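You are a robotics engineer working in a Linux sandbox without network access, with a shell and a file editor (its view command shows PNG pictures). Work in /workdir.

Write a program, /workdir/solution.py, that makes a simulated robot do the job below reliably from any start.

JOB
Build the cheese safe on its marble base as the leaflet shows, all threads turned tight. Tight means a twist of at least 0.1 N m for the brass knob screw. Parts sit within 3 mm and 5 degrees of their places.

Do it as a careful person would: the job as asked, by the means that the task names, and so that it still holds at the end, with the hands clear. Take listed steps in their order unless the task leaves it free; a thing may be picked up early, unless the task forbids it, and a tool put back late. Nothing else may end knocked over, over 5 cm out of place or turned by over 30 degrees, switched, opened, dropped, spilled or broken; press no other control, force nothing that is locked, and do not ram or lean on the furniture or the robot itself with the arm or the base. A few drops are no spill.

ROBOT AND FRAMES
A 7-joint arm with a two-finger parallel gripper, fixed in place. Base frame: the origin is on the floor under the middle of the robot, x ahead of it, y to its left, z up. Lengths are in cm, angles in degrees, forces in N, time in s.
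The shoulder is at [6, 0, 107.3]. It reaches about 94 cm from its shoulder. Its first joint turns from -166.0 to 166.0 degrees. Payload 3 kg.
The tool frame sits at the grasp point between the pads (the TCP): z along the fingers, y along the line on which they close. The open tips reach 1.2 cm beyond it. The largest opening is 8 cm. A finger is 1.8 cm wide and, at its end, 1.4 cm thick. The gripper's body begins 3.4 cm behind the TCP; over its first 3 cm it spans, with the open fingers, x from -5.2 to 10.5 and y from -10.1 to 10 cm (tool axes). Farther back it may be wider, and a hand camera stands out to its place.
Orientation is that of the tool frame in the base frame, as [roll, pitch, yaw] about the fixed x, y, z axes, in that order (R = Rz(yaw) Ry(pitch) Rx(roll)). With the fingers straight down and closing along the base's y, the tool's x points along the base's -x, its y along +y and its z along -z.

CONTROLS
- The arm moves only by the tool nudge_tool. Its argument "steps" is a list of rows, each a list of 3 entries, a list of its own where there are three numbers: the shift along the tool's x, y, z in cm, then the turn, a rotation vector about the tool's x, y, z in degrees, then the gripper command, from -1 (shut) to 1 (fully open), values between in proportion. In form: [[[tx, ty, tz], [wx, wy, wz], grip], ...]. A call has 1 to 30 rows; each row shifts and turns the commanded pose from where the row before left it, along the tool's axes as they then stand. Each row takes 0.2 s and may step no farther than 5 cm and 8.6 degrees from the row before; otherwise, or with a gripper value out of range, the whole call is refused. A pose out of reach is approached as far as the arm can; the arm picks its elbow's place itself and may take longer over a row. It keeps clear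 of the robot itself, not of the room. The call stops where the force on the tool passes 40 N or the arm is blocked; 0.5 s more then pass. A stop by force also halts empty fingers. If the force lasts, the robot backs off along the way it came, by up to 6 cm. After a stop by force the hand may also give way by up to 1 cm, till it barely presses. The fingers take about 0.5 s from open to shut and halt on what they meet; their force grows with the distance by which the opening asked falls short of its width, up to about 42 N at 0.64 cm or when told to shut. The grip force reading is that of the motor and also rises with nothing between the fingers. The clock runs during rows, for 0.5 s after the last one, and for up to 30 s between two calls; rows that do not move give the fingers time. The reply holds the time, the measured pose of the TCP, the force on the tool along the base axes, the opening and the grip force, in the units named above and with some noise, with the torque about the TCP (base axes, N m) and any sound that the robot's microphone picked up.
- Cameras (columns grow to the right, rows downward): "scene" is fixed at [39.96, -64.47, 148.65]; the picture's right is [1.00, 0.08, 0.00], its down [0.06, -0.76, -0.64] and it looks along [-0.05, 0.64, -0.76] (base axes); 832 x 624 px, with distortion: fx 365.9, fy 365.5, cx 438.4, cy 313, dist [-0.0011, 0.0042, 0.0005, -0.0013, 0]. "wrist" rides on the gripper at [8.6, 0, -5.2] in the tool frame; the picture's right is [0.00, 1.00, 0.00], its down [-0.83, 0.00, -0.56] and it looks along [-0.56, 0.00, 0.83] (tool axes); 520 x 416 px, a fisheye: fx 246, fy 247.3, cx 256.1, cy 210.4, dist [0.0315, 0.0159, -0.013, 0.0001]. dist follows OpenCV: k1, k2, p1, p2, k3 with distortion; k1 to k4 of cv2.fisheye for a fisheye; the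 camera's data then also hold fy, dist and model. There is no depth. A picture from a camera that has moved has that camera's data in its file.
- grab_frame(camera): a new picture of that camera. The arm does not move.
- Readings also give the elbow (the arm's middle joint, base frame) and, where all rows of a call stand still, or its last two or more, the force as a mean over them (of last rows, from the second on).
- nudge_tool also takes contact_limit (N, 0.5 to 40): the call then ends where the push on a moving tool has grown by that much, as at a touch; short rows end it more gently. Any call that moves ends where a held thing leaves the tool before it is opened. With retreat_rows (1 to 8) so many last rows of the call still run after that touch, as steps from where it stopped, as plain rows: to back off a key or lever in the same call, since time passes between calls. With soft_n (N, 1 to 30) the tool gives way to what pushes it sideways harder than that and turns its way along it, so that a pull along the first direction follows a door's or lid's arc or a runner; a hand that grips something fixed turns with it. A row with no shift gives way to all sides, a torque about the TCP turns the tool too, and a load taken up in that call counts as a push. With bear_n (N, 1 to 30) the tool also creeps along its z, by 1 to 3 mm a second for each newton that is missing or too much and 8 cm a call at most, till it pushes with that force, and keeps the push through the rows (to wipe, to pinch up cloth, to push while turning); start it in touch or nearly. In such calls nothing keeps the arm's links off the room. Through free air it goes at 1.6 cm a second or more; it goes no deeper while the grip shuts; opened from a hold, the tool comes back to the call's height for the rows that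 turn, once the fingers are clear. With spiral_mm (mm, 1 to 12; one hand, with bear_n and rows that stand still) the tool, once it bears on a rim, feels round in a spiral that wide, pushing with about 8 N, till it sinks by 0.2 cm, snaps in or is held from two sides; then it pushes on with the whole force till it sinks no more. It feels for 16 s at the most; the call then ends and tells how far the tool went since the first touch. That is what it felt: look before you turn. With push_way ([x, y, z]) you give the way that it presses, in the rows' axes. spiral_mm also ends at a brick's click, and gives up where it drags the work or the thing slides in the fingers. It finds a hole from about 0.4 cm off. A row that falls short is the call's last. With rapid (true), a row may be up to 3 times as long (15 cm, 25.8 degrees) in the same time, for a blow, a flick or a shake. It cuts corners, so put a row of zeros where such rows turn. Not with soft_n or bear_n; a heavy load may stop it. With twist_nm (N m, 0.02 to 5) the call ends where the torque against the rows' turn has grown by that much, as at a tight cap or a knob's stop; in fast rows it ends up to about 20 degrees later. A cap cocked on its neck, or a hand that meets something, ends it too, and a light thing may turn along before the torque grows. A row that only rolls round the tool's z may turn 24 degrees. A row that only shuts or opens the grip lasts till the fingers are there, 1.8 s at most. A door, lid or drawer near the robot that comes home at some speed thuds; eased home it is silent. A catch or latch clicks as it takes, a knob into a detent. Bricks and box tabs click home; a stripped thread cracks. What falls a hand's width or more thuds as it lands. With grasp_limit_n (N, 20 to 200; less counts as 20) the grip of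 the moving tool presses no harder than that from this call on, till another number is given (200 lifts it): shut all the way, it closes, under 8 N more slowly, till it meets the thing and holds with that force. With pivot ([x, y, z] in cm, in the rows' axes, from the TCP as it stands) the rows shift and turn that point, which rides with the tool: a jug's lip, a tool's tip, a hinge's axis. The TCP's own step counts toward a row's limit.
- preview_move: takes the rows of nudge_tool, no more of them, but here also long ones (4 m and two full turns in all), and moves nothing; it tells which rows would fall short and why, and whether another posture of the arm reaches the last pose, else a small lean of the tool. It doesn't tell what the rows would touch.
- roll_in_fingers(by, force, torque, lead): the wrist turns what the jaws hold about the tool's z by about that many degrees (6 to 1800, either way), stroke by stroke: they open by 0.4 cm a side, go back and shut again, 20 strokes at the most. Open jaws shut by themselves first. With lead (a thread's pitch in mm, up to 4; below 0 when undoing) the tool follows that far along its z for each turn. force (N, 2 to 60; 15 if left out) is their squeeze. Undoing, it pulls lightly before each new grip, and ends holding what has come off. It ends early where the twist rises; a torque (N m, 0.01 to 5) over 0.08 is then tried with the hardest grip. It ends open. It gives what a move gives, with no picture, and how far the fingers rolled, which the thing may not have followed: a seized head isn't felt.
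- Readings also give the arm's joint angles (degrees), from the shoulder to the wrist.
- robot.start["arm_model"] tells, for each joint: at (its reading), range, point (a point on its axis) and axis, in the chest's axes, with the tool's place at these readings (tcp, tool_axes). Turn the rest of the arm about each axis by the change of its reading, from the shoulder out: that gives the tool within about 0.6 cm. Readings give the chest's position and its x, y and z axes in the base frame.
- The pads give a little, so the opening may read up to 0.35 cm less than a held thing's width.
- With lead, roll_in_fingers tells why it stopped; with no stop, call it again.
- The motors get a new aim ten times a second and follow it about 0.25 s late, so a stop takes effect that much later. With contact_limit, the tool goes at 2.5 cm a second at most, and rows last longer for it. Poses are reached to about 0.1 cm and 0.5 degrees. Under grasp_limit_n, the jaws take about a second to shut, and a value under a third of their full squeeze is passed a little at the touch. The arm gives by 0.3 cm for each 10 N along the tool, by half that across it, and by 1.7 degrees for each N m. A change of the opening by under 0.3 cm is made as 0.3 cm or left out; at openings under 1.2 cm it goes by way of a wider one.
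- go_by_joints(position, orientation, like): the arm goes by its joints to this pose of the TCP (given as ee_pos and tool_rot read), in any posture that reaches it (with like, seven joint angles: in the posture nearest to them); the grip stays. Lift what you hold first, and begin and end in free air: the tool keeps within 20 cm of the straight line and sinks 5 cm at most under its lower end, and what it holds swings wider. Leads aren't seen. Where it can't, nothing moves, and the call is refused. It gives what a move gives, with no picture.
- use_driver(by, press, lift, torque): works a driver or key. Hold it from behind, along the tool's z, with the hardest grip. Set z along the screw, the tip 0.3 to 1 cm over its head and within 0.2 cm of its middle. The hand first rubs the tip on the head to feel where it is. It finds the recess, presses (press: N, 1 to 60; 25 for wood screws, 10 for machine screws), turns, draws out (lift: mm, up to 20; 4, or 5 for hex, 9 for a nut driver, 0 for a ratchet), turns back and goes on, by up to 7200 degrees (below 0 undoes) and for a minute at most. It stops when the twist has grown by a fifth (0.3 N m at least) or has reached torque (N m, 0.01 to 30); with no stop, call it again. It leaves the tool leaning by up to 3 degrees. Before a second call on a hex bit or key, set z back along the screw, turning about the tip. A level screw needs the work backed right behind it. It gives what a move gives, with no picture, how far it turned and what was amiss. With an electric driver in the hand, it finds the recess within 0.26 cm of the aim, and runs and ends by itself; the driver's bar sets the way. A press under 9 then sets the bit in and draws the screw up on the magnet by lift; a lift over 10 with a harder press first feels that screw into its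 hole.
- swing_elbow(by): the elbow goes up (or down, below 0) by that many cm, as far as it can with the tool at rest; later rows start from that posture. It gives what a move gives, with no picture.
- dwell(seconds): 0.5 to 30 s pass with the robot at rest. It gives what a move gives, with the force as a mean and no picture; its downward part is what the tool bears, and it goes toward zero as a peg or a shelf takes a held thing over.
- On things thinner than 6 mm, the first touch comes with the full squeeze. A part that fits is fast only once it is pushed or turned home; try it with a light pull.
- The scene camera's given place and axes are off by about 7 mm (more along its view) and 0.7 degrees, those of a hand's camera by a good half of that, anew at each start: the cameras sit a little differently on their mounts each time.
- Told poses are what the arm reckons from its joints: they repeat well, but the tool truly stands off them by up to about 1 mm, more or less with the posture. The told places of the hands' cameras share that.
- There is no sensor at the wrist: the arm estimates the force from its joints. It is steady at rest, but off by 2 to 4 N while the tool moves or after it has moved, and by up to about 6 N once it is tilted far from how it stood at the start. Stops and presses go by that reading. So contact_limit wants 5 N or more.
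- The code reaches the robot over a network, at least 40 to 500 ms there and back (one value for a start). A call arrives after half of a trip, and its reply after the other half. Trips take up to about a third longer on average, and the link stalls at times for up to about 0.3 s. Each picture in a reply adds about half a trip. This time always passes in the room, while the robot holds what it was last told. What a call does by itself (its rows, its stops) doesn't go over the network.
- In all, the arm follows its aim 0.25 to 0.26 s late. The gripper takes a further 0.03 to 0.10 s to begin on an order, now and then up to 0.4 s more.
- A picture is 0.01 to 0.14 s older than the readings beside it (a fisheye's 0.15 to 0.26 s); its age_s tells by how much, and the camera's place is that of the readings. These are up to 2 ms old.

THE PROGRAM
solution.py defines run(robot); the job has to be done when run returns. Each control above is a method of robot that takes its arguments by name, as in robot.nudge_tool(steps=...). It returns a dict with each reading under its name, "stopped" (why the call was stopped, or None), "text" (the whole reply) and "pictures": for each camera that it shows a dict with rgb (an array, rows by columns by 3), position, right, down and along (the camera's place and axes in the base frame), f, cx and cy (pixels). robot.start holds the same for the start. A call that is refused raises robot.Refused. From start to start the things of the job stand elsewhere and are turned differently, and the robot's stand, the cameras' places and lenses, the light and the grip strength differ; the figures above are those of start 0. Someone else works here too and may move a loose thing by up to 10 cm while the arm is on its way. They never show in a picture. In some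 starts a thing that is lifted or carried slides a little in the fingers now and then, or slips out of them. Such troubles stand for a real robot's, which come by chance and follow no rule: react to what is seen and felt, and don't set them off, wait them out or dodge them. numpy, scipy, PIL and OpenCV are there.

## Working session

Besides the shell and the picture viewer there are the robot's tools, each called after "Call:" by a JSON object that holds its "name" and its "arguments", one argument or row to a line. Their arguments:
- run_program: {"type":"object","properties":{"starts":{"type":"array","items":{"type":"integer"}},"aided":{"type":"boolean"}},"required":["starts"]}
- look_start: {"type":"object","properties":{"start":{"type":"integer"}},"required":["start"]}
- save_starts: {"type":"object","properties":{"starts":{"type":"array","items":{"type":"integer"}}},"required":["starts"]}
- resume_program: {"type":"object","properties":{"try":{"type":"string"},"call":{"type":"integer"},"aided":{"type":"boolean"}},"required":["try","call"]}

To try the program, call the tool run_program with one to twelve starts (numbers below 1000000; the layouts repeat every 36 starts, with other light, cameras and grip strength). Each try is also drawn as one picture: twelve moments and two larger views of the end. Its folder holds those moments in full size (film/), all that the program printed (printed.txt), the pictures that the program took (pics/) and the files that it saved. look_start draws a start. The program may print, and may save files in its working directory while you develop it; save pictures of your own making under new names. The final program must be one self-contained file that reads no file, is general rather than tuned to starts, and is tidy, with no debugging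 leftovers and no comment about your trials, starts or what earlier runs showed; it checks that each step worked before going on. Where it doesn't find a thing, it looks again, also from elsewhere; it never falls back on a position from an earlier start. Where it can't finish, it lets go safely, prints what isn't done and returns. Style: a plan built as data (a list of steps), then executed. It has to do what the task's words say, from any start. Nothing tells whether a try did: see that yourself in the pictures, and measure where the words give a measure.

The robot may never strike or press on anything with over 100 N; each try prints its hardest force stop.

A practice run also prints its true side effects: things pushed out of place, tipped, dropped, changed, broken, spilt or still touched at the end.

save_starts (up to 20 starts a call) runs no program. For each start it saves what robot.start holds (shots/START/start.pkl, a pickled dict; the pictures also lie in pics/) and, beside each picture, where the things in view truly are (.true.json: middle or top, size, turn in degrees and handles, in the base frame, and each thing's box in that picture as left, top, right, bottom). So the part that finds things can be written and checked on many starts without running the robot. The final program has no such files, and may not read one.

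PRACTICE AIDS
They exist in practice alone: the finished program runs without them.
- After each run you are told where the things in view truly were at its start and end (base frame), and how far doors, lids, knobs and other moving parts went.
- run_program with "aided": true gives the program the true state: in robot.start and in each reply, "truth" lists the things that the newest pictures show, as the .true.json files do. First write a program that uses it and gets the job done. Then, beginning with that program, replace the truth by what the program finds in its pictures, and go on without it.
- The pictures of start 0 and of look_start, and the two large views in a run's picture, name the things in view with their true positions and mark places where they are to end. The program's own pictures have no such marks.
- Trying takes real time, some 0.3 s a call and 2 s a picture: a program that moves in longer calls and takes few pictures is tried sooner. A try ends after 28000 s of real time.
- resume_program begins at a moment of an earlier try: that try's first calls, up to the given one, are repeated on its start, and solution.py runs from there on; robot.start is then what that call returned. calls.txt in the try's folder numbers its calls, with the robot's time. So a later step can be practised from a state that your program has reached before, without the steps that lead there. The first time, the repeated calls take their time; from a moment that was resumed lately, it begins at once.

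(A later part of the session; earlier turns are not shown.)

View /workdir/view/m0.png

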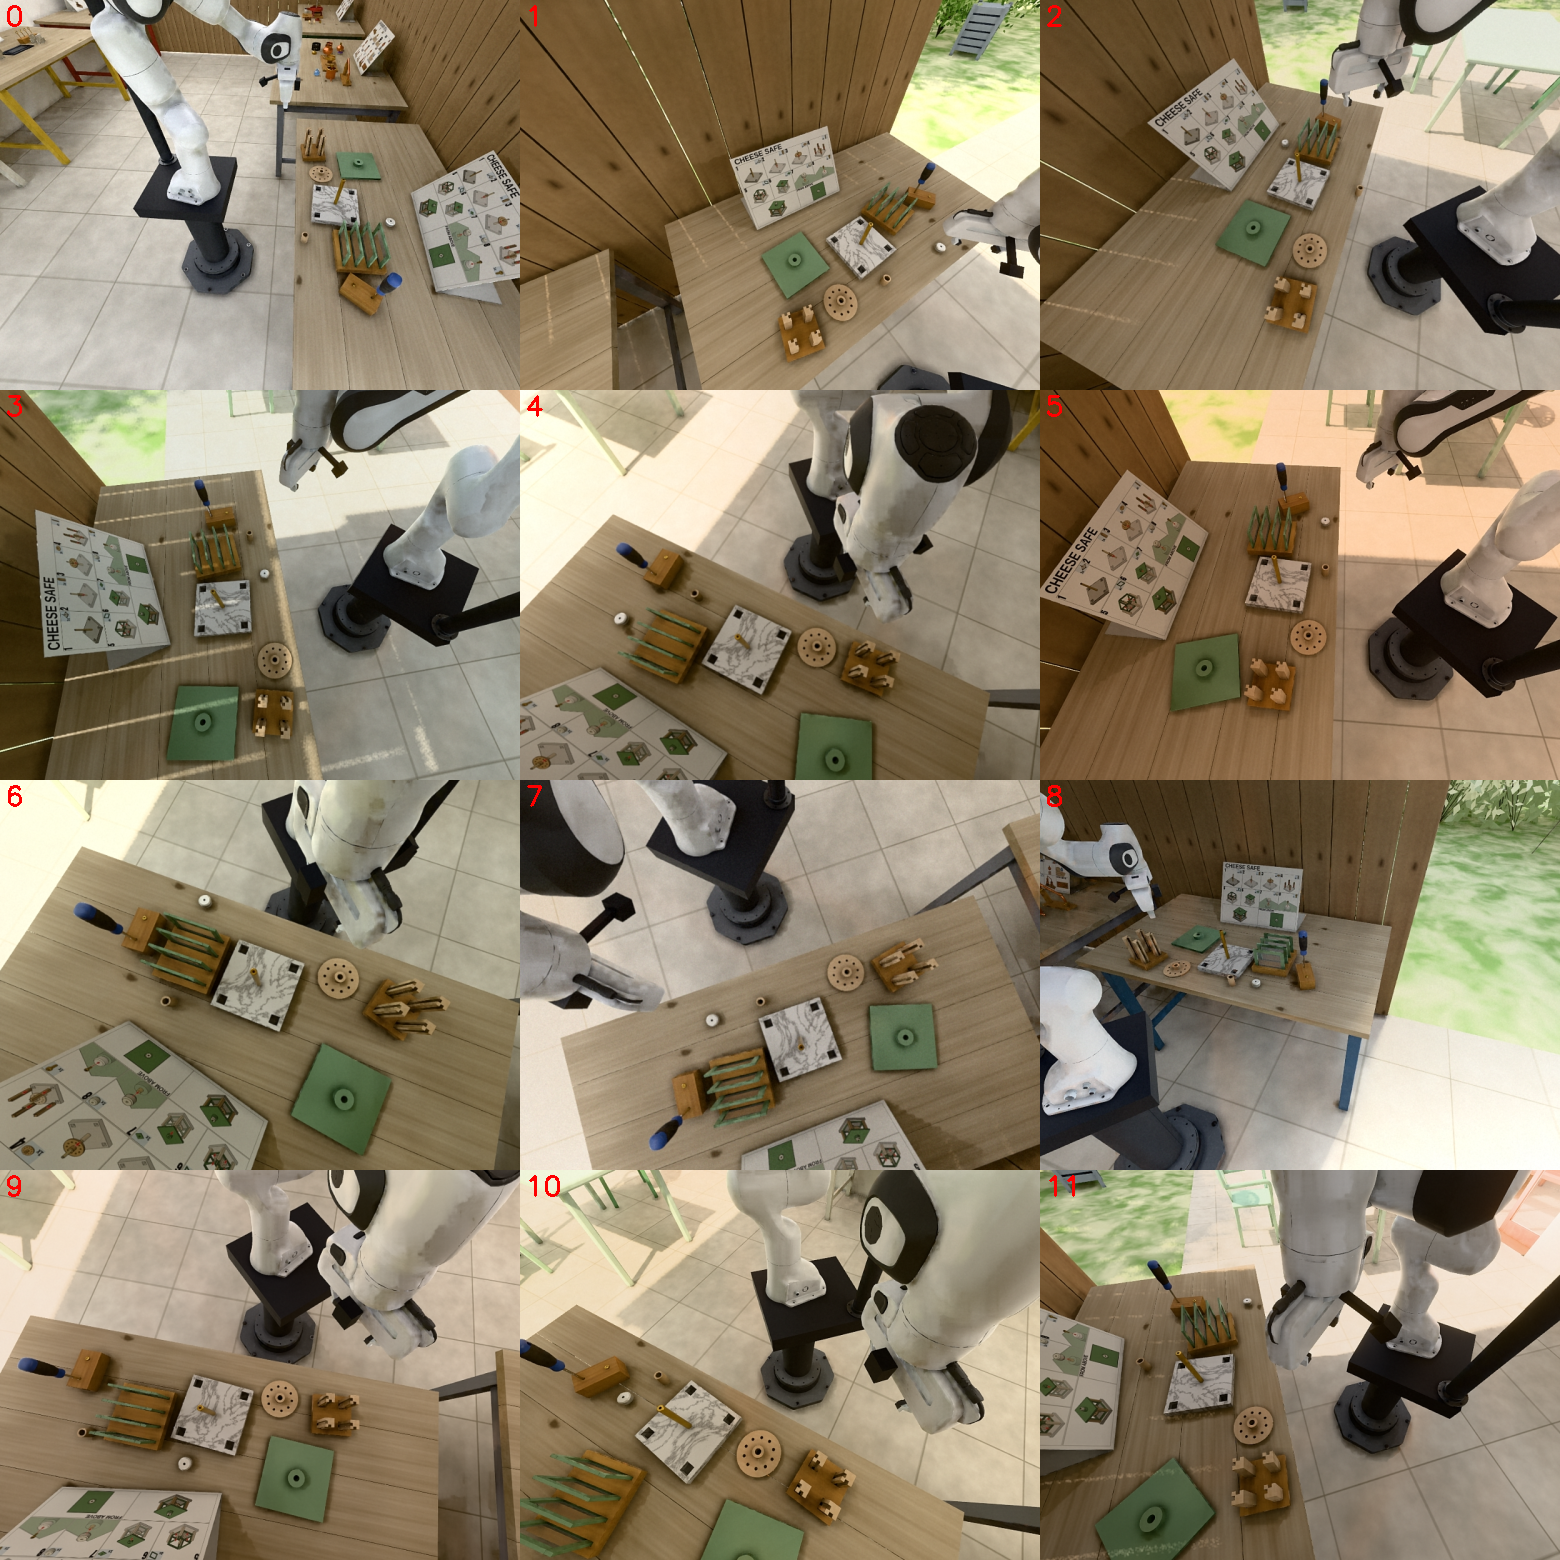

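View /workdir/view/m1.png

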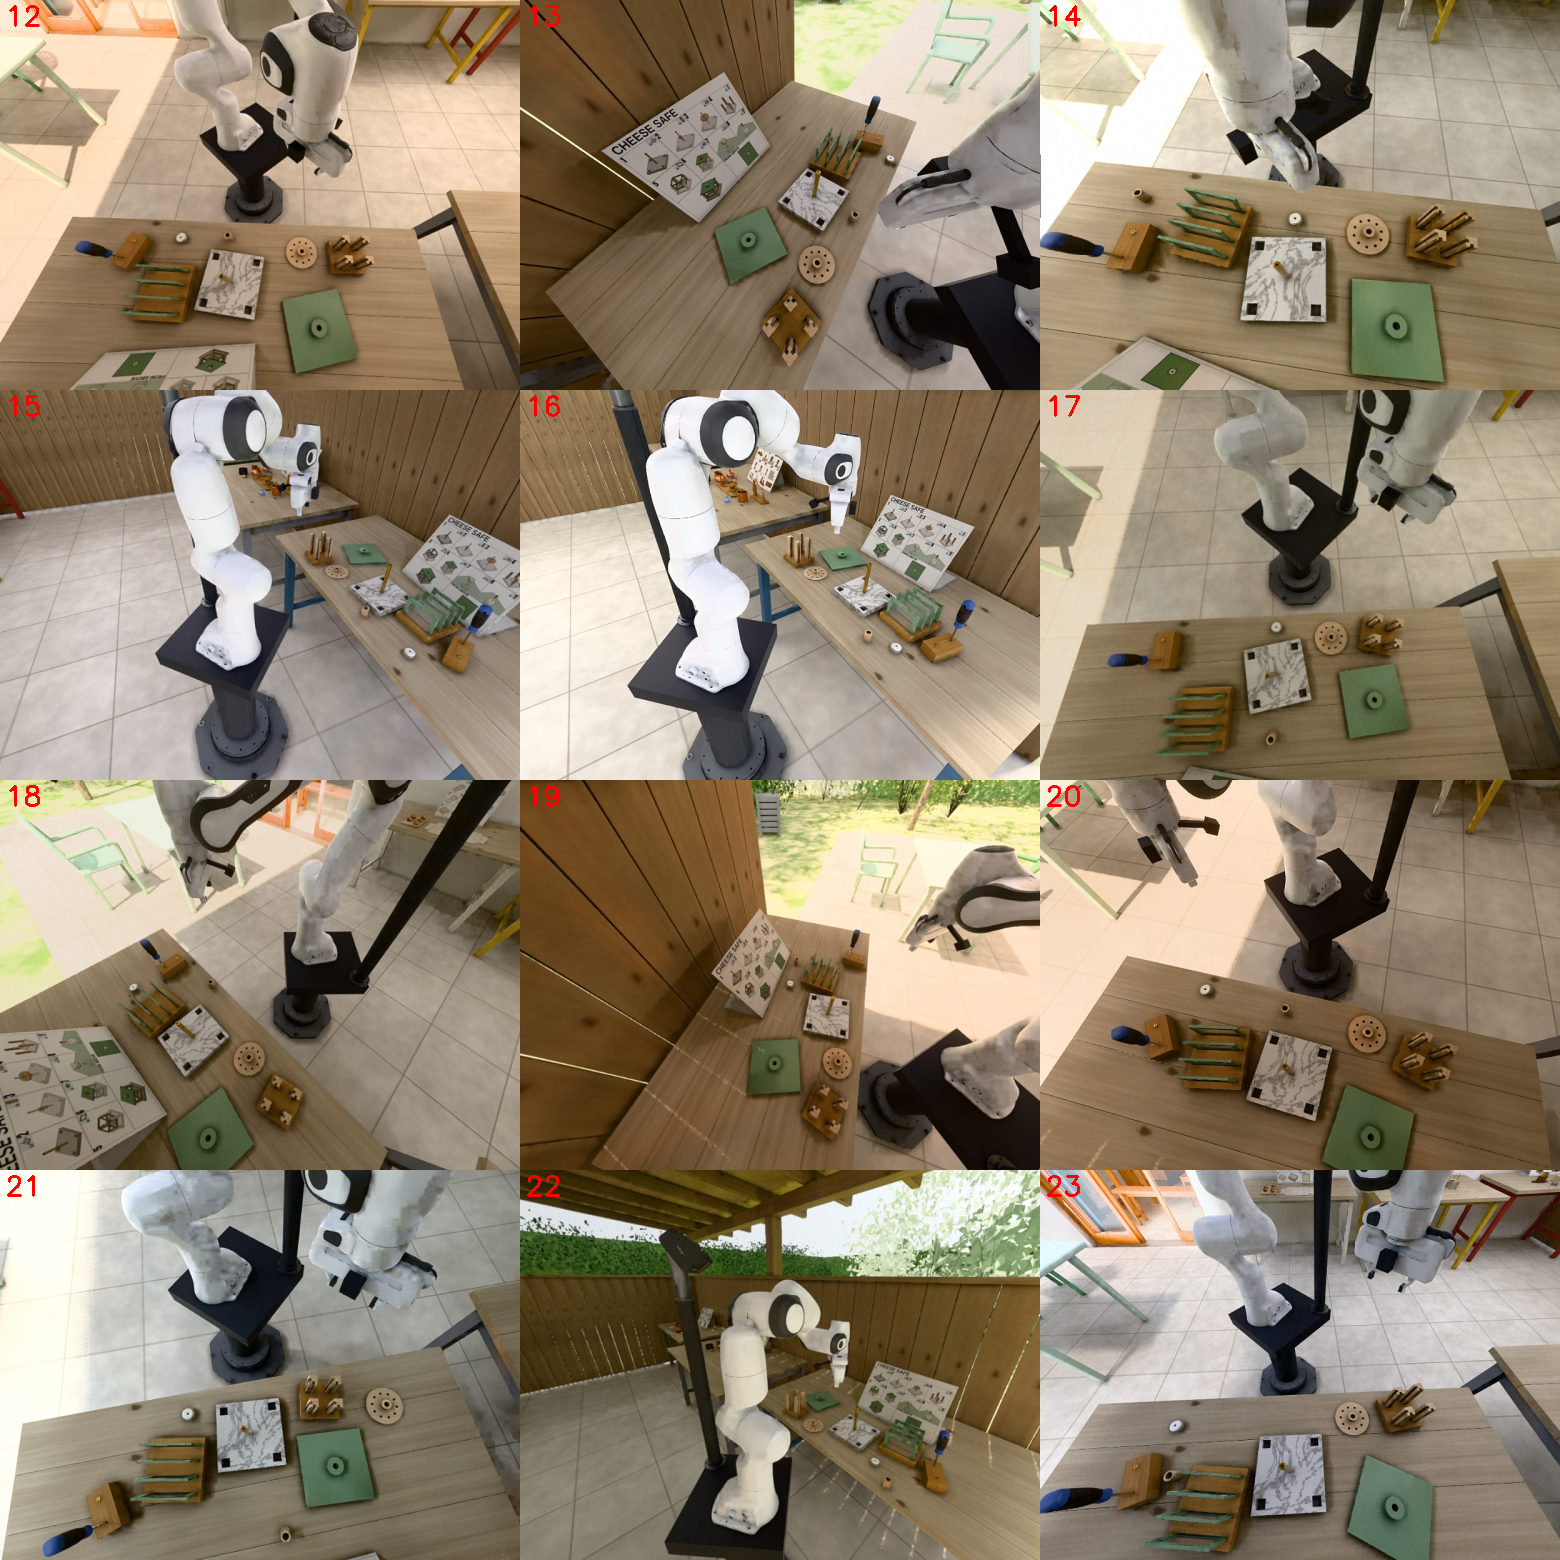

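View /workdir/view/m2.png

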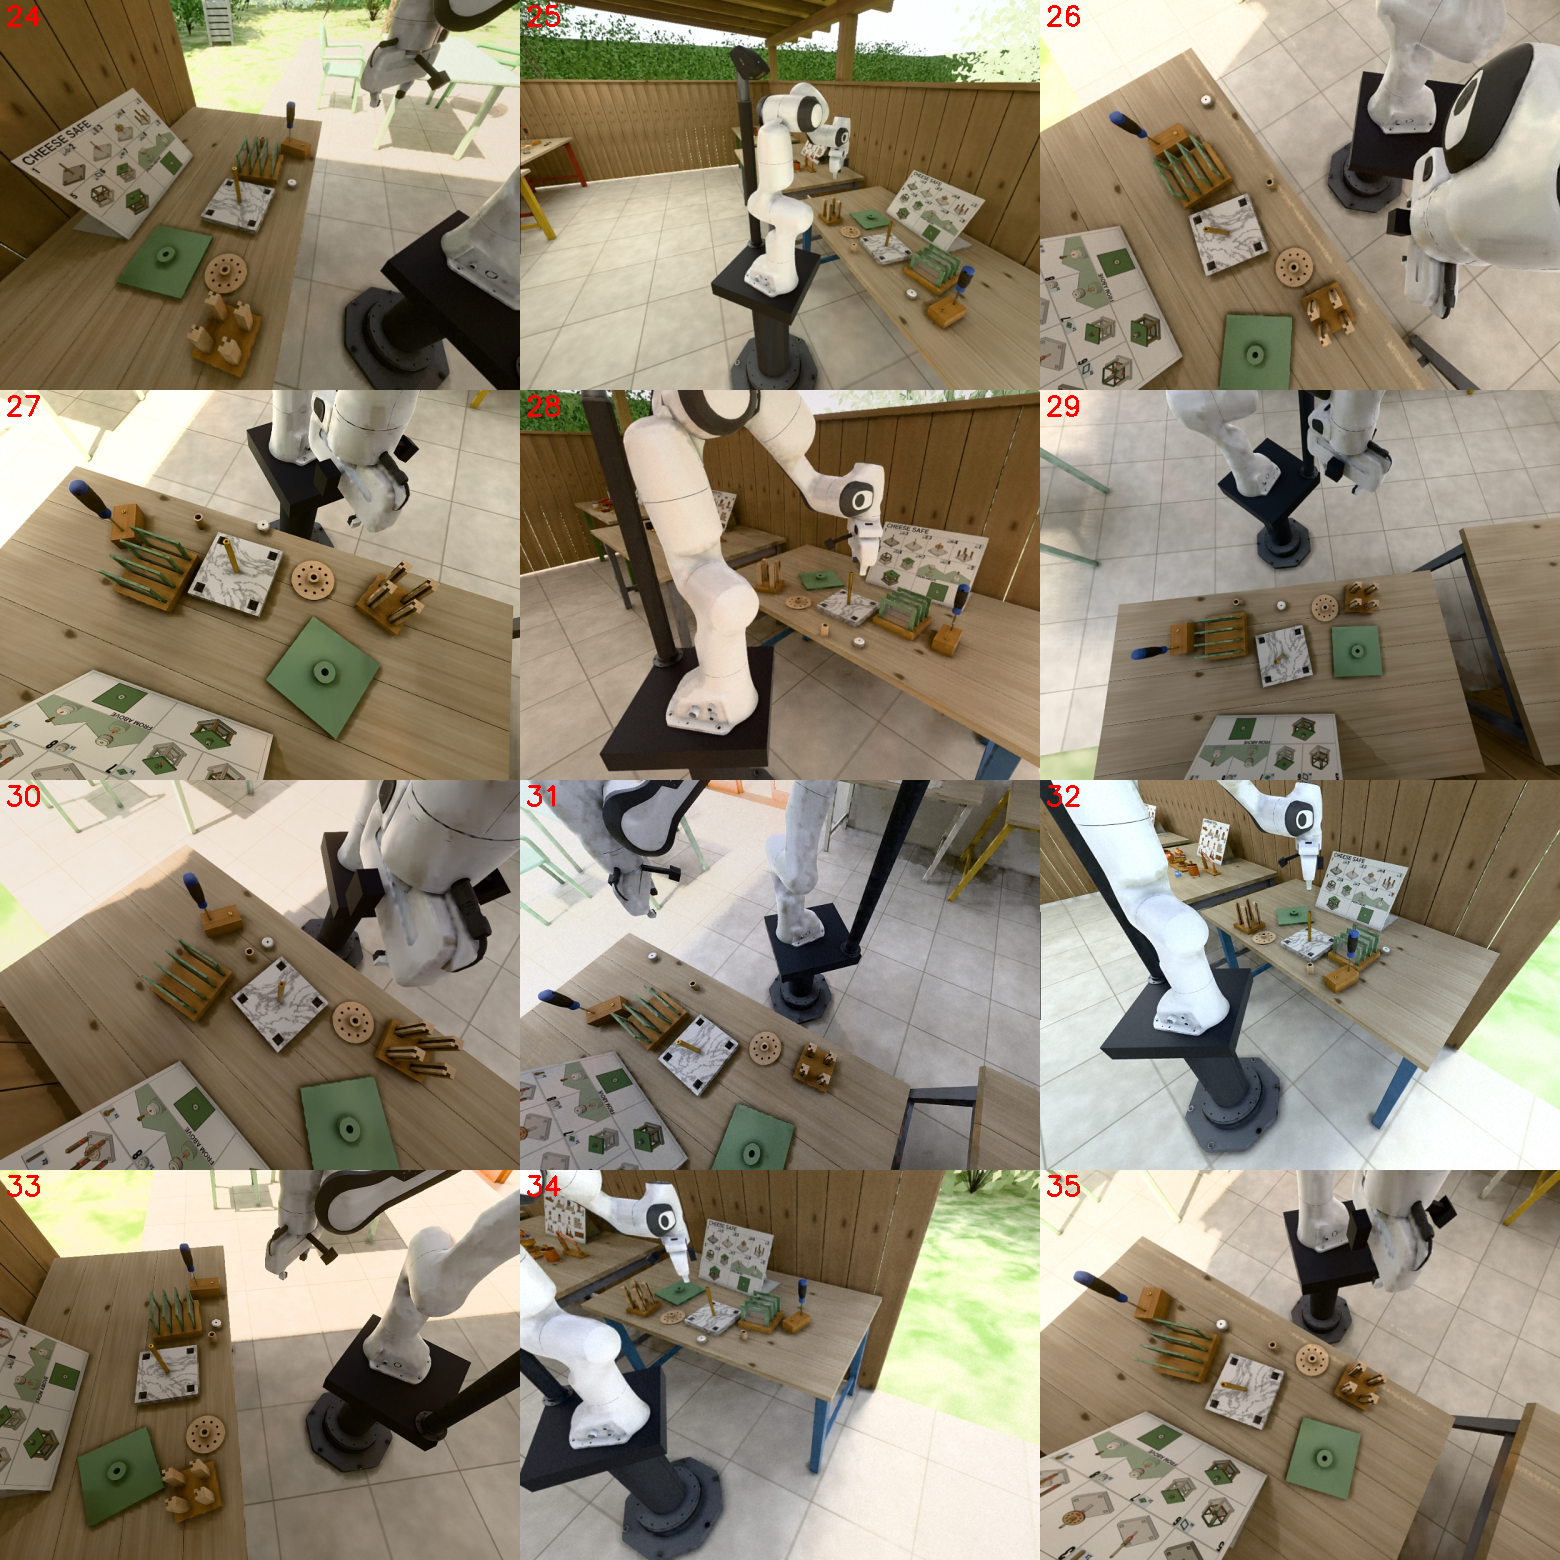

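```bash
cd /workdir; cat > dev/truth.py <<'E'
import json,pickle,numpy as np
def things(s):
    T={}
    for c in ('scene','wrist'):
        for t in json.load(open(f'/workdir/shots/{s}/pics/000_{c}.true.json'))['things']:
            T[(t['name'],tuple(t['centre']))]=t
    return list(T.values())
E
cd dev; python3 - <<'E'
from truth import *
import collections
D=collections.defaultdict(list)
for s in range(36):
    for t in things(s):
        D[t['name']].append((s,t))
for n,L in D.items():
    C=np.array([t['centre'] for s,t in L]); r=np.hypot(C[:,0]-6,C[:,1]); a=np.degrees(np.arctan2(C[:,1],C[:,0]-6))
    print(n,len(L),set(tuple(t['size']) for s,t in L),set(tuple(t['foot_top_z']) for s,t in L),'r',r.min().round(),r.max().round(),'az',a.min().round(),a.max().round(), set(k for s,t in L for k in t))
    print('   yaw',[int(t['yaw']) for s,t in L][:40])
for t in things(1): print(t)
E
python3 - <<'E'
import pickle,cv2,numpy as np
from PIL import Image
for s in (5,28,3):
    d=pickle.load(open(f'/workdir/shots/{s}/start.pkl','rb'))
im=pickle.load(open(f'/workdir/shots/6/start.pkl','rb'))['pictures']['scene']['rgb']
Image.fromarray(cv2.resize(im[370:,:450],None,fx=3,fy=3,interpolation=cv2.INTER_CUBIC)[::-1,::-1]).save('/workdir/view/a.png')
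E
```

```text
marble base 36 {(18.4, 18.4, 16.2)} {(74.0, 90.1)} r 48.0 79.0 az -6.0 59.0 {'name', 'yaw', 'size', 'box', 'foot_top_z', 'tilt', 'centre'}
   yaw [-95, -41, -137, -49, -44, -50, -45, -45, -45, -49, 129, -50, -51, -49, 141, 138, 136, -36, -44, -40, -46, -50, -45, -45, 131, -51, -59, -133, -44, -38, -51, -50, -42, -44, -48, -33]
beech spacer sleeve 36 {(2.4, 2.4, 4.2)} {(74.0, 78.2)} r 39.0 88.0 az -27.0 61.0 {'name', 'yaw', 'size', 'box', 'foot_top_z', 'tilt', 'centre'}
   yaw [12, 82, -39, 140, -25, -106, 30, 161, -168, -31, -106, -143, -70, 65, 38, -180, -74, 179, -142, 127, 58, -2, -38, 28, -119, -27, -124, 88, 94, -146, 50, -61, -61, -21, 51, 29]
round cheese shelf 36 {(10.8, 10.8, 2.2)} {(74.0, 76.2)} r 45.0 69.0 az 14.0 86.0 {'name', 'yaw', 'size', 'box', 'foot_top_z', 'tilt', 'centre'}
   yaw [-101, 157, -69, -46, -49, -46, 147, -52, -37, -45, -41, -46, 18, 117, -66, -41, -139, -41, 37, -43, -40, -62, 29, -50, -48, -44, 48, -39, -151, -39, -45, -46, -45, -37, -130, -48]
grooved post 144 {(2.2, 2.2, 12.0)} {(74.8, 86.8)} r 49.0 78.0 az 26.0 93.0 {'name', 'yaw', 'size', 'box', 'foot_top_z', 'tilt', 'centre'}
   yaw [-84, -84, -84, -84, -59, -59, -59, -59, -37, -37, -37, -37, -59, -59, -59, -59, -40, -40, -40, -40, -48, -48, -48, -48, -61, -61, -61, -61, -33, -33, -33, -33, -56, -56, -56, -56, -39, -39, -39, -39]
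gauze panel 144 {(12.9, 0.6, 9.9)} {(74.8, 84.7)} r 48.0 84.0 az -25.0 43.0 {'name', 'yaw', 'size', 'box', 'foot_top_z', 'tilt', 'centre'}
   yaw [-90, -90, -90, -90, -33, -33, -33, -33, -43, -43, -43, -43, -38, -38, -38, -38, -40, -40, -40, -40, -46, -46, -46, -46, -43, -43, -43, -43, -51, -51, -51, -51, -41, -41, -41, -41, -45, -45, -45, -45]
green safe roof 36 {(18.0, 18.0, 2.8)} {(74.0, 76.8)} r 69.0 88.0 az 16.0 78.0 {'name', 'yaw', 'size', 'box', 'foot_top_z', 'tilt', 'centre'}
   yaw [2, 138, -46, -55, 155, 60, 39, -152, 130, -137, -126, 169, 58, 104, -132, 26, -149, 50, -52, -25, -54, -49, 124, 109, -45, -139, -82, 118, 101, -140, -175, 146, 100, 65, -54, 151]
white china knob 36 {(3.4, 3.4, 2.0)} {(74.0, 76.0)} r 33.0 81.0 az -9.0 61.0 {'name', 'yaw', 'size', 'box', 'foot_top_z', 'tilt', 'centre'}
   yaw [5, 151, -135, -168, 166, 36, -91, 171, -102, 72, -154, 132, 114, 101, 156, 116, -140, 93, -25, 130, 97, -145, 133, -166, 38, -91, -163, 128, -4, 153, 104, -23, -133, 109, 154, 149]
brass knob screw 23 {(1.1, 1.1, 1.7)} {(77.2, 78.9)} r 44.0 75.0 az -34.0 30.0 {'name', 'yaw', 'size', 'box', 'foot_top_z', 'tilt', 'centre'}
   yaw [-125, -39, -40, -50, -44, -72, -63, -43, -18, -56, -45, -7, -26, -27, -41, -46, -15, -42, -42, -74, -76, -55, -18]
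post holder 22 {(11.0, 11.0, 2.2)} {(74.0, 76.2)} r 54.0 74.0 az 30.0 90.0 {'name', 'yaw', 'size', 'box', 'foot_top_z', 'tilt', 'centre'}
   yaw [-84, -40, -61, -56, -39, -50, -49, -44, -58, -51, -42, -61, -56, -36, -37, -42, -55, -65, -56, -34, -37, -42]
panel holder 13 {(15.0, 16.0, 2.6)} {(74.0, 76.6)} r 53.0 72.0 az 22.0 38.0 {'name', 'yaw', 'size', 'box', 'foot_top_z', 'tilt', 'centre'}
   yaw [-33, -43, -38, -46, -43, -51, -48, -52, -39, -48, -52, -46, -41]
cross screwdriver 15 {(20.4, 3.4, 3.1)} {(74.5, 95.1)} r 50.0 80.0 az 4.0 28.0 {'name', 'yaw', 'size', 'box', 'foot_top_z', 'handles', 'tilt', 'centre'}
   yaw [-105, -152, -135, -112, -144, -137, -136, -148, -101, -156, -136, -168, -170, -149, -140]
screwdriver holder 8 {(6.0, 11.0, 4.5)} {(74.0, 78.5)} r 61.0 77.0 az 2.0 27.0 {'name', 'yaw', 'size', 'box', 'foot_top_z', 'tilt', 'centre'}
   yaw [-11, -58, -41, -18, -50, -41, -54, -62]
leaflet 1 {(42.0, 19.3, 26.5)} {(74.0, 100.5)} r 88.0 88.0 az 39.0 39.0 {'name', 'yaw', 'size', 'box', 'foot_top_z', 'tilt', 'centre'}
   yaw [-47]
{'name': 'marble base', 'centre': [47.3, 50.0, 82.1], 'size': [18.4, 18.4, 16.2], 'yaw': -41.0, 'tilt': 0, 'foot_top_z': [74.0, 90.1], 'box': [332, 75, 488, 267]}
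{'name': 'beech spacer sleeve', 'centre': [35.5, 41.4, 76.1], 'size': [2.4, 2.4, 4.2], 'yaw': 82.0, 'tilt': 0, 'foot_top_z': [74.0, 78.2], 'box': [373, 81, 411, 110]}
{'name': 'round cheese shelf', 'centre': [25.7, 55.0, 75.1], 'size': [10.8, 10.8, 2.2], 'yaw': 157.0, 'tilt': 0, 'foot_top_z': [74.0, 76.2], 'box': [418, -22, 519, 100]}
{'name': 'grooved post', 'centre': [10.1, 66.6, 80.8], 'size': [2.2, 2.2, 12.0], 'yaw': -59.0, 'tilt': 0, 'foot_top_z': [74.8, 86.8]}
{'name': 'grooved post', 'centre': [13.2, 61.5, 80.8], 'size': [2.2, 2.2, 12.0], 'yaw': -59.0, 'tilt': 0, 'foot_top_z': [74.8, 86.8]}
{'name': 'grooved post', 'centre': [18.3, 64.6, 80.8], 'size': [2.2, 2.2, 12.0], 'yaw': -59.0, 'tilt': 0, 'foot_top_z': [74.8, 86.8]}
{'name': 'grooved post', 'centre': [15.2, 69.8, 80.8], 'size': [2.2, 2.2, 12.0], 'yaw': -59.0, 'tilt': 0, 'foot_top_z': [74.8, 86.8]}
{'name': 'gauze panel', 'centre': [62.4, 34.5, 79.7], 'size': [12.9, 0.6, 9.9], 'yaw': -33.0, 'tilt': 0, 'foot_top_z': [74.8, 84.7], 'box': [286, 239, 357, 329]}
{'name': 'gauze panel', 'centre': [64.6, 37.9, 79.7], 'size': [12.9, 0.6, 9.9], 'yaw': -33.0, 'tilt': 0, 'foot_top_z': [74.8, 84.7], 'box': [303, 248, 371, 334]}
{'name': 'gauze panel', 'centre': [66.7, 41.3, 79.7], 'size': [12.9, 0.6, 9.9], 'yaw': -33.0, 'tilt': 0, 'foot_top_z': [74.8, 84.7], 'box': [320, 256, 383, 339]}
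{'name': 'gauze panel', 'centre': [68.9, 44.6, 79.7], 'size': [12.9, 0.6, 9.9], 'yaw': -33.0, 'tilt': 0, 'foot_top_z': [74.8, 84.7], 'box': [331, 263, 406, 342]}
{'name': 'green safe roof', 'centre': [34.9, 72.6, 75.4], 'size': [18.0, 18.0, 2.8], 'yaw': 138.0, 'tilt': 0, 'foot_top_z': [74.0, 76.8], 'box': [461, 36, 546, 192]}
{'name': 'white china knob', 'centre': [53.5, 20.8, 75.0], 'size': [3.4, 3.4, 2.0], 'yaw': 151.0, 'tilt': 0, 'foot_top_z': [74.0, 76.0], 'box': [211, 204, 236, 229]}
{'name': 'panel holder', 'centre': [65.7, 39.6, 75.3], 'size': [15.0, 16.0, 2.6], 'yaw': -33.0, 'tilt': 0, 'foot_top_z': [74.0, 76.6], 'box': [275, 220, 396, 311]}
{'name': 'cross screwdriver', 'centre': [76.5, 28.6, 84.8], 'size': [20.4, 3.4, 3.1], 'yaw': -105.0, 'tilt': 86, 'foot_top_z': [74.5, 95.1], 'handles': [[76.7, 29.1, 90.5]], 'box': [268, 321, 294, 406]}
{'name': 'screwdriver holder', 'centre': [76.1, 25.9, 76.2], 'size': [6.0, 11.0, 4.5], 'yaw': -11.0, 'tilt': 0, 'foot_top_z': [74.0, 78.5], 'box': [228, 291, 291, 330]}
```

View /workdir/view/a.png

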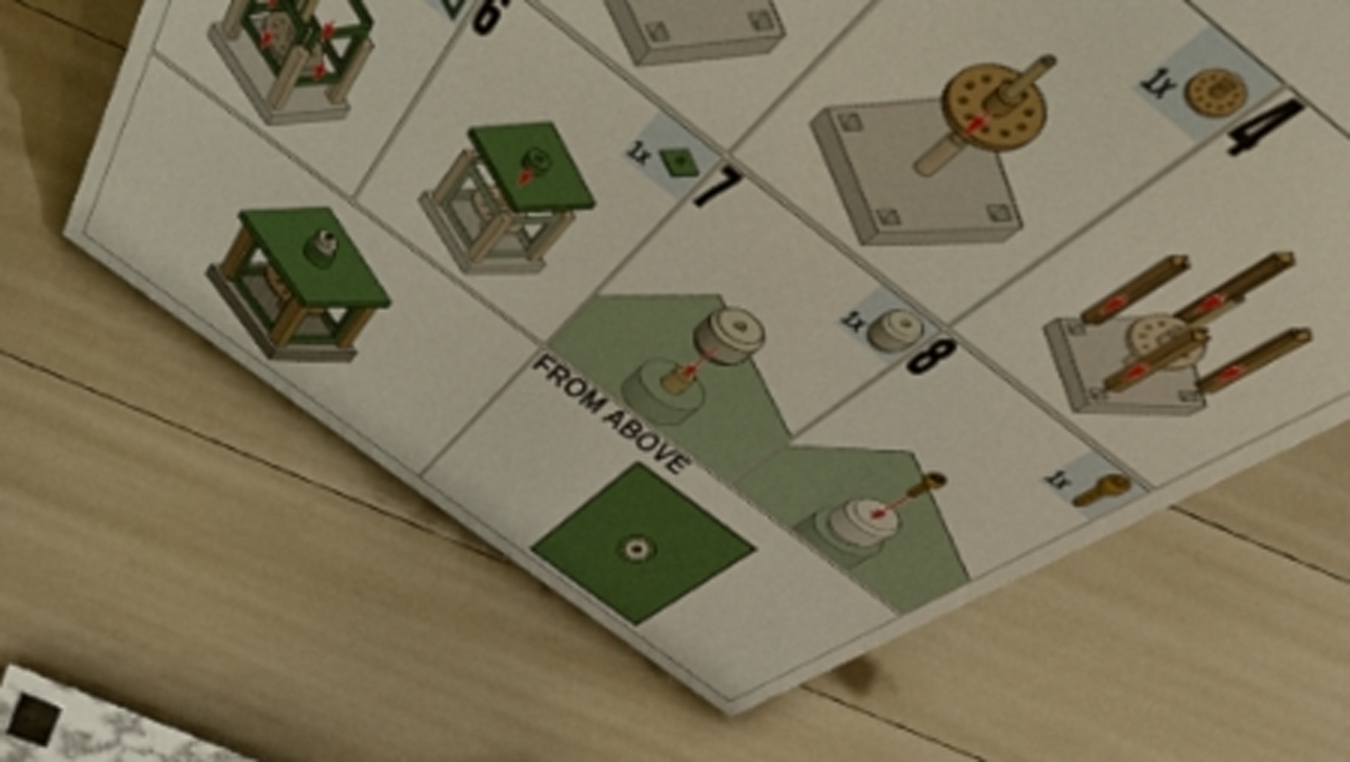

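```bash
cd /workdir; cat > solution.py <<'E'
import numpy as np, pickle, os
from scipy.spatial.transform import Rotation as Rot
def Rz(a): return Rot.from_euler('z',a,degrees=True).as_matrix()
DOWN=np.diag([-1.,1,-1])
def down(yaw,pitch=0): return Rz(yaw)@DOWN@Rot.from_euler('y',pitch,degrees=True).as_matrix()
class Arm:
    def __init__(s,robot):
        s.r=robot; s.take(robot.start); s.grip=1
    def take(s,o):
        s.o=o; s.p=np.array(o['ee_pos']); s.R=Rot.from_euler('xyz',o['tool_rot'],degrees=True).as_matrix()
    def go(s,p,R=None,**k):
        R=s.R if R is None else R
        p=np.array(p,float)
        w=Rot.from_matrix(s.R.T@R).as_rotvec(degrees=True)
        n=int(max(1,np.ceil(np.linalg.norm(p-s.p)/4),np.ceil(np.linalg.norm(w)/8)))
        rows=[];Rc=s.R
        for i in range(n):
            rows.append([(Rc.T@(p-s.p)/n).tolist(),(w/n).tolist(),s.grip]); Rc=Rc@Rot.from_rotvec(w/n,degrees=True).as_matrix()
        for i in range(0,n,30):
            s.take(s.r.nudge_tool(steps=rows[i:i+30],**k))
        print('go',p.round(2),'err',(s.p-p).round(2),Rot.from_matrix(s.R.T@R).as_rotvec(degrees=True).round(2),s.o['stopped'],s.o['clock'],s.o['joint angles'],list(s.o.get('pictures',{})))
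def run(robot):
    print(os.getcwd(), os.listdir('.'), [m for m in dir(robot) if m[0]!='_'])
    a=Arm(robot)
    def shot():
        o=robot.grab_frame(camera='wrist'); return o
    a.go([55,10,108],down(0)); print(a.o['text']); o=shot(); print(o.keys(),o['text']); print(o.get('truth'))
    a.go([66,-12,105],down(0)); o=shot(); print(o.get('truth'))
    a.go([80,-17,104],down(-10,-15)); shot()
    a.go([82,-8,102],down(-10,-20)); shot()
    a.go([80,-26,102],down(-10,-20)); shot()
    a.go([62,-5,104],down(0))
    a.go([66,-5.5,96],down(0,20)); shot()
    a.go([57,27.6,98],down(0)); shot()
    a.go([57,27.6,91],down(0)); shot()
    a.go([57,27.6,98],down(0))
    a.go([75.4,20.2,98],down(0))
    a.go([75.4,20.2,81],down(0)); shot()
    a.go([75.4,20.2,98],down(0))
    a.go([57.6,13,98],down(90))
    a.go([57.6,13,84],down(90)); shot()
    a.go([57.6,13,100],down(90))
    a.go([68,-25,100],down(0))
    a.go([68,-25,88],down(0)); shot()
    a.go([68,-25,100],down(0))
    a.go([49.3,-22.2,100],down(0))
    a.go([49.3,-22.2,81],down(0)); shot()
    a.go([49.3,-22.2,100],down(0))
    a.go([63.7,-38.8,100],down(0)); shot()
E
```

```text
(no output)
```

Call:
{"name": "run_program", "arguments": {
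  "starts": [0],
  "aided": true
}}

```text
start 0: the program ran to its end; ended at 43 s after 36 calls; force stops 0; side effects: none; picture: runs/004_start0/film.png
truly, at the start (base frame, cm): marble base middle [62.0, -5.5, 82.1], turned -95.0 degrees; beech spacer sleeve middle [49.3, -22.2, 76.1], turned 12.0 degrees; round cheese shelf middle [57.6, 13.0, 75.1], turned -101.0 degrees; grooved post middle [50.9, 30.3, 80.8], turned -84.0 degrees; grooved post middle [51.6, 24.3, 80.8], turned -84.0 degrees; grooved post middle [57.5, 25.0, 80.8], turned -84.0 degrees; grooved post middle [56.8, 30.9, 80.8], turned -84.0 degrees; gauze panel middle [62.0, -25.8, 79.7], turned -90.0 degrees; gauze panel middle [66.0, -25.7, 79.7], turned -90.0 degrees; gauze panel middle [70.0, -25.7, 79.7], turned -90.0 degrees; gauze panel middle [74.0, -25.7, 79.7], turned -90.0 degrees; green safe roof middle [75.4, 20.2, 75.4], turned 2.0 degrees; white china knob middle [82.7, -12.4, 75.0], turned 5.0 degrees; brass knob screw middle [63.7, -38.8, 78.0], turned -125.0 degrees; post holder middle [54.2, 27.6, 75.1], turned -84.0 degrees
truly, at the end (base frame, cm): marble base middle [62.0, -5.5, 82.1], turned -95.0 degrees; beech spacer sleeve middle [49.3, -22.2, 76.1], turned 12.0 degrees; round cheese shelf middle [57.6, 13.0, 75.1], turned -101.0 degrees; grooved post middle [50.9, 30.3, 80.8], turned -84.0 degrees; grooved post middle [51.6, 24.3, 80.8], turned -84.0 degrees; grooved post middle [57.5, 25.0, 80.8], turned -84.0 degrees; grooved post middle [56.8, 30.9, 80.8], turned -84.0 degrees; gauze panel middle [62.0, -25.8, 79.7], turned -90.0 degrees; gauze panel middle [66.0, -25.7, 79.7], turned -90.0 degrees; gauze panel middle [70.0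, -25.7, 79.7], turned -90.0 degrees; gauze panel middle [74.0, -25.7, 79.7], turned -90.0 degrees; green safe roof middle [75.4, 20.2, 75.4], turned 2.0 degrees; white china knob middle [82.7, -12.4, 75.0], turned 5.0 degrees; brass knob screw middle [63.7, -38.8, 78.0], turned -125.0 degrees; cross screwdriver middle [68.5, -42.1, 84.8], turned 141.0 degrees; screwdriver holder middle [66.2, -40.6, 76.2], turned -125.0 degrees
.5]]}]
go [ 80. -17. 104.] err [-0.1  -0.01  0.18] [-0.15  0.    0.19] None 5.9 [6.7, 34.1, -25.8, 81.8, 18.7, 52.8, -13.0] []
go [ 82.  -8. 102.] err [ 0.05 -0.05 -0.03] [-0.17  0.5  -0.47] None 7.3 [14.3, 33.9, -24.8, 87.6, 17.3, 41.5, -4.8] []
go [ 80. -26. 102.] err [ 0.17  0.02 -0.04] [ 0.2  -0.1   0.28] None 9.2 [-2.3, 38.3, -23.5, 79.4, 24.2, 46.8, -22.9] []
go [ 62.  -5. 104.] err [-0.04  0.04  0.  ] [-0.  -0.1 -0. ] None 11.5 [18.5, 4.5, -24.1, 118.1, 2.2, 57.9, -6.6] []
go [66.  -5.5 96. ] err [ 0.04 -0.01 -0.08] [-0.13  0.    0.09] None 12.9 [15.1, 29.8, -23.8, 93.7, 8.9, 78.9, -11.2] []
go [57.  27.6 98. ] err [0.04 0.03 0.17] [ 0.1 -0.1 -0.2] None 15.5 [39.1, 11.4, -11.1, 117.8, 3.0, 51.1, 26.5] []
go [57.  27.6 91. ] err [ 0.04 -0.03  0.07] [ 0.2  0.1 -0.2] None 16.7 [41.0, 18.1, -12.9, 120.6, 6.2, 41.7, 24.3] []
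go [57.  27.6 98. ] err [-0.05  0.02 -0.07] [0.  0.1 0.4] None 18.0 [41.3, 11.5, -13.3, 118.3, 3.4, 50.5, 25.7] []
go [75.4 20.2 98. ] err [ 0.02 -0.08 -0.03] [ 0.1 -0.3 -0. ] None 19.6 [26.5, 37.1, -14.0, 79.1, 9.4, 65.1, 11.2] []
go [75.4 20.2 81. ] err [ 0.09 -0.04  0.12] [-0.4  0.3 -0. ] None 21.3 [26.5, 50.8, -13.1, 82.0, 12.9, 48.5, 9.5] []
go [75.4 20.2 98. ] err [ 0.   -0.05 -0.09] [ 0.1 -0.1 -0. ] None 23.1 [26.9, 37.1, -14.4, 79.4, 9.7, 64.8, 11.2] []
go [57.6 13.  98. ] err [-0.01  0.02  0.04] [-0.2  0.2  0.2] None 26.2 [18.7, 3.7, -4.6, 128.4, 0.6, 47.7, -76.5] []
go [57.6 13.  84. ] err [-0.11  0.04  0.03] [ 0.2 -0.2 -0.1] None 27.6 [20.2, 19.9, -5.7, 131.0, 3.7, 29.6, -78.2] []
go [ 57.6  13.  100. ] err [ 0.01 -0.07  0.  ] [-0.1 -0.1 -0.2] None 29.2 [20.1, 2.1, -6.0, 127.1, 0.1, 50.7, -75.8] []
go [ 68. -25. 100.] err [ 0.12 -0.04 -0.03] [ 0.3 -0.3 -0.1] None 32.3 [0.2, 27.4, -26.3, 94.2, 13.5, 61.9, -30.0] []
go [ 68. -25.  88.] err [ 0.   -0.02 -0.01] [-0.3  0.1  0.2] None 33.7 [-2.0, 36.1, -22.6, 99.2, 17.4, 48.0, -32.6] []
go [ 68. -25. 100.] err [-0.07  0.   -0.03] [0.1 0.3 0.2] None 35.4 [-0.9, 26.4, -24.9, 95.5, 12.6, 60.6, -29.8] []
go [ 49.3 -22.2 100. ] err [0.06 0.11 0.01] [ 0.  -0.1 -0.3] None 37.2 [1.8, -5.8, -28.6, 135.8, -3.7, 49.4, -23.9] []
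go [ 49.3 -22.2  81. ] err [ 0.   -0.1  -0.01] [-0.1  0.1 -0. ] None 38.9 [-1.1, 21.2, -23.1, 138.7, 21.3, 22.9, -42.5] []
go [ 49.3 -22.2 100. ] err [-0.03  0.06  0.08] [ 0.2 -0.   0.1] None 40.8 [4.9, -6.2, -31.8, 135.8, -4.1, 49.6, -24.2] []
go [ 63.7 -38.8 100. ] err [ 0.07 -0.07 -0.09] [ 0.4 -0.3  0.2] None 42.6 [-10.4, 33.6, -30.1, 86.1, 17.8, 65.6, -44.0] []
```

```bash
cd /workdir/runs/004_start0; ls . pics film; head -c 3500 printed.txt; head -20 calls.txt; cat > /workdir/dev/tile.py <<'E'
import sys,cv2,numpy as np
# tile.py out scale cols files...
out,sc,cols=sys.argv[1],float(sys.argv[2]),int(sys.argv[3])
ims=[]
for f in sys.argv[4:]:
    im=cv2.imread(f); im=cv2.resize(im,None,fx=sc,fy=sc,interpolation=cv2.INTER_CUBIC if sc>1 else cv2.INTER_AREA)
    cv2.putText(im,f.split('/')[-1][:-4],(5,15),0,0.5,(0,0,255),1); ims.append(im)
H=max(i.shape[0] for i in ims);W=max(i.shape[1] for i in ims)
ims=[cv2.copyMakeBorder(i,0,H-i.shape[0],0,W-i.shape[1],0) for i in ims]
while len(ims)%cols: ims.append(ims[0]*0)
cv2.imwrite(out,np.vstack([np.hstack(ims[i:i+cols]) for i in range(0,len(ims),cols)]))
E
```

```text
.:
calls.txt
film
film.png
pics
printed.txt
solution.py

film:
00_0s.png
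01_6s.png
02_6s.png
03_11s.png
04_17s.png
05_23s.png
06_23s.png
07_29s.png
08_35s.png
09_41s.png
10_41s.png
11_43s.png

pics:
000_scene.json
000_scene.png
000_wrist.json
000_wrist.png
002_wrist.json
002_wrist.png
004_wrist.json
004_wrist.png
007_wrist.json
007_wrist.png
009_wrist.json
009_wrist.png
011_wrist.json
011_wrist.png
015_wrist.json
015_wrist.png
017_wrist.json
017_wrist.png
020_wrist.json
020_wrist.png
024_wrist.json
024_wrist.png
029_wrist.json
029_wrist.png
034_wrist.json
034_wrist.png
039_wrist.json
039_wrist.png
043_wrist.json
043_wrist.png
/workdir/runs/004_start0 ['.link', 'solution.py', 'printed.txt', 'pics'] ['Refused', 'start']
go [ 55.  10. 108.] err [-0.06 -0.13 -0.03] [ 0.1 -0.2 -0. ] None 1.8 [27.2, -8.8, -15.2, 127.0, -2.5, 61.7, 13.3] []
clock: 1.8
ee_pos: [54.94, 9.87, 107.97]
tool_rot: [179.9, -0.2, 180.0]
wrist_force: [-0.1, 0.5, -1.1]
torque: [-0.12, 0.13, 0.07]
width: 8.0
grasp_force: 0.0
joint angles: [27.2, -8.8, -15.2, 127.0, -2.5, 61.7, 13.3]
elbow: [9.7, -0.51, 139.7]
joints allow a turn about the tool's z of: [100.0, -220.0]
chest position: [0.01, -0.01, 107.31]
chest axes: [[1.0, -0.0001, 0.0], [0.0001, 1.0, 0.0], [0.0, 0.0, 1.0]]
dict_keys(['stopped', 'text', 'taken', 'truth', 'pictures']) taken
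[{'name': 'marble base', 'centre': [62.0, -5.5, 82.1], 'size': [18.4, 18.4, 16.2], 'yaw': -95.0, 'tilt': 0, 'foot_top_z': [74.0, 90.1]}, {'name': 'beech spacer sleeve', 'centre': [49.3, -22.2, 76.1], 'size': [2.4, 2.4, 4.2], 'yaw': 12.0, 'tilt': 0, 'foot_top_z': [74.0, 78.2]}, {'name': 'round cheese shelf', 'centre': [57.6, 13.0, 75.1], 'size': [10.8, 10.8, 2.2], 'yaw': -101.0, 'tilt': 0, 'foot_top_z': [74.0, 76.2]}, {'name': 'grooved post', 'centre': [50.9, 30.3, 80.8], 'size': [2.2, 2.2, 12.0], 'yaw': -84.0, 'tilt': 0, 'foot_top_z': [74.8, 86.8]}, {'name': 'grooved post', 'centre': [51.6, 24.3, 80.8], 'size': [2.2, 2.2, 12.0], 'yaw': -84.0, 'tilt': 0, 'foot_top_z': [74.8, 86.8]}, {'name': 'grooved post', 'centre': [57.5, 25.0, 80.8], 'size': [2.2, 2.2, 12.0], 'yaw': -84.0, 'tilt': 0, 'foot_top_z': [74.8, 86.8]}, {'name': 'grooved post', 'centre': [56.8, 30.9, 80.8], 'size': [2.2, 2.2, 12.0], 'yaw': -84.0, 'tilt': 0, 'foot_top_z': [74.8, 86.8]}, {'name': 'gauze panel', 'centre': [62.0, -25.8, 79.7], 'size': [12.9, 0.6, 9.9], 'yaw': -90.0, 'tilt': 0, 'foot_top_z': [74.8, 84.7]}, {'name': 'gauze panel', 'centre': [66.0, -25.7, 79.7], 'size': [12.9, 0.6, 9.9], 'yaw': -90.0, 'tilt': 0, 'foot_top_z': [74.8, 84.7]}, {'name': 'gauze panel', 'centre': [70.0, -25.7, 79.7], 'size': [12.9, 0.6, 9.9], 'yaw': -90.0, 'tilt': 0, 'foot_top_z': [74.8, 84.7]}, {'name': 'gauze panel', 'centre': [74.0, -25.7, 79.7], 'size': [12.9, 0.6, 9.9], 'yaw': -90.0, 'tilt': 0, 'foot_top_z': [74.8, 84.7]}, {'name': 'green safe roof', 'centre': [75.4, 20.2, 75.4], 'size': [18.0, 18.0, 2.8], 'yaw': 2.0, 'tilt': 0, 'foot_top_z': [74.0, 76.8]}, {'name': 'white china knob', 'centre': [82.7, -12.4, 75.0], 'size': [3.4, 3.4, 2.0], 'yaw': 5.0, 'tilt': 0, 'foot_top_z': [74.0, 76.0]}, {'name': 'brass knob screw',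 'centre': [63.7, -38.8, 78.0], 'size': [1.1, 1.1, 1.7], 'yaw': -125.0, 'tilt': 0, 'foot_top_z': [77.2, 78.9]}, {'name': 'post holder', 'centre': [54.2, 27.6, 75.1], 'size': [11.0, 11.0, 2.2], 'yaw': -84.0, 'tilt': 0, 'foot_top_z': [74.0, 76.2]}]
go [ 66. -12. 105.] err [0.09 0.12 0.05] [ 0.1 -0.1 -0. ] None 4.3 [12.6, 13.4, -25.7, 105.7, 6.6, 62.5, -15.6] []
[{'name': 'marble base', 'centre': [62.0, -5.5, 82.1], 'size': [18.4, 18.4, 16.2], 'yaw': -95.0, 'tilt': 0, 'foot_top_z': [74.0, 90.1]}, {'name': 'beech spacer sleeve', 'centre': [49.3, -22.2, 76.1], 'size': [2.4, 2.4, 4.2], 'yaw': 12.0, 'tilt': 0, 'foot_top_z': [74.0, 78.2]}, {'name': 'round cheese shelf', 'centre': [57.6, 13.0, 75.1], 'size': [10.8, 10.8, 2.2], 'yaw': -101.0, 'tilt': 0, 'foot_top_z': [74.0, 76.2]}, {'name': 'grooved post', 'centre': [50.9, 30.3, 80.8], 'size': [2.2, 2.2, 12.0], 'yaw': -84.0, 'tilt': 0, 'foot_top_z': [74.8, 86.8]}, {'name': 'grooved post', 'centre': [51.6, 24.3, 80.8], 'size': [2.2, 2.2, 12.0], 'yaw':1 1.8 s nudge_tool
2 2.0 s grab_frame
3 4.3 s nudge_tool
4 4.4 s grab_frame
5 5.9 s nudge_tool
6 6.0 s grab_frame
7 7.3 s nudge_tool
8 7.5 s grab_frame
9 9.2 s nudge_tool
10 9.3 s grab_frame
11 11.5 s nudge_tool
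12 12.9 s nudge_tool
13 13.0 s grab_frame
14 15.5 s nudge_tool
15 15.6 s grab_frame
16 16.7 s nudge_tool
17 16.8 s grab_frame
18 18.0 s nudge_tool
19 19.6 s nudge_tool
20 21.3 s nudge_tool
```

```bash
cd /workdir/runs/004_start0/pics; python3 /workdir/dev/tile.py /workdir/view/a.png 1.5 2 002_wrist.png 007_wrist.png 009_wrist.png 011_wrist.png;  python3 /workdir/dev/tile.py /workdir/view/b.png 1.5 2 015_wrist.png 017_wrist.png 020_wrist.png 024_wrist.png; python3 /workdir/dev/tile.py /workdir/view/c.png 1.5 2 029_wrist.png 034_wrist.png 039_wrist.png 043_wrist.png
```

```text
(no output)
```

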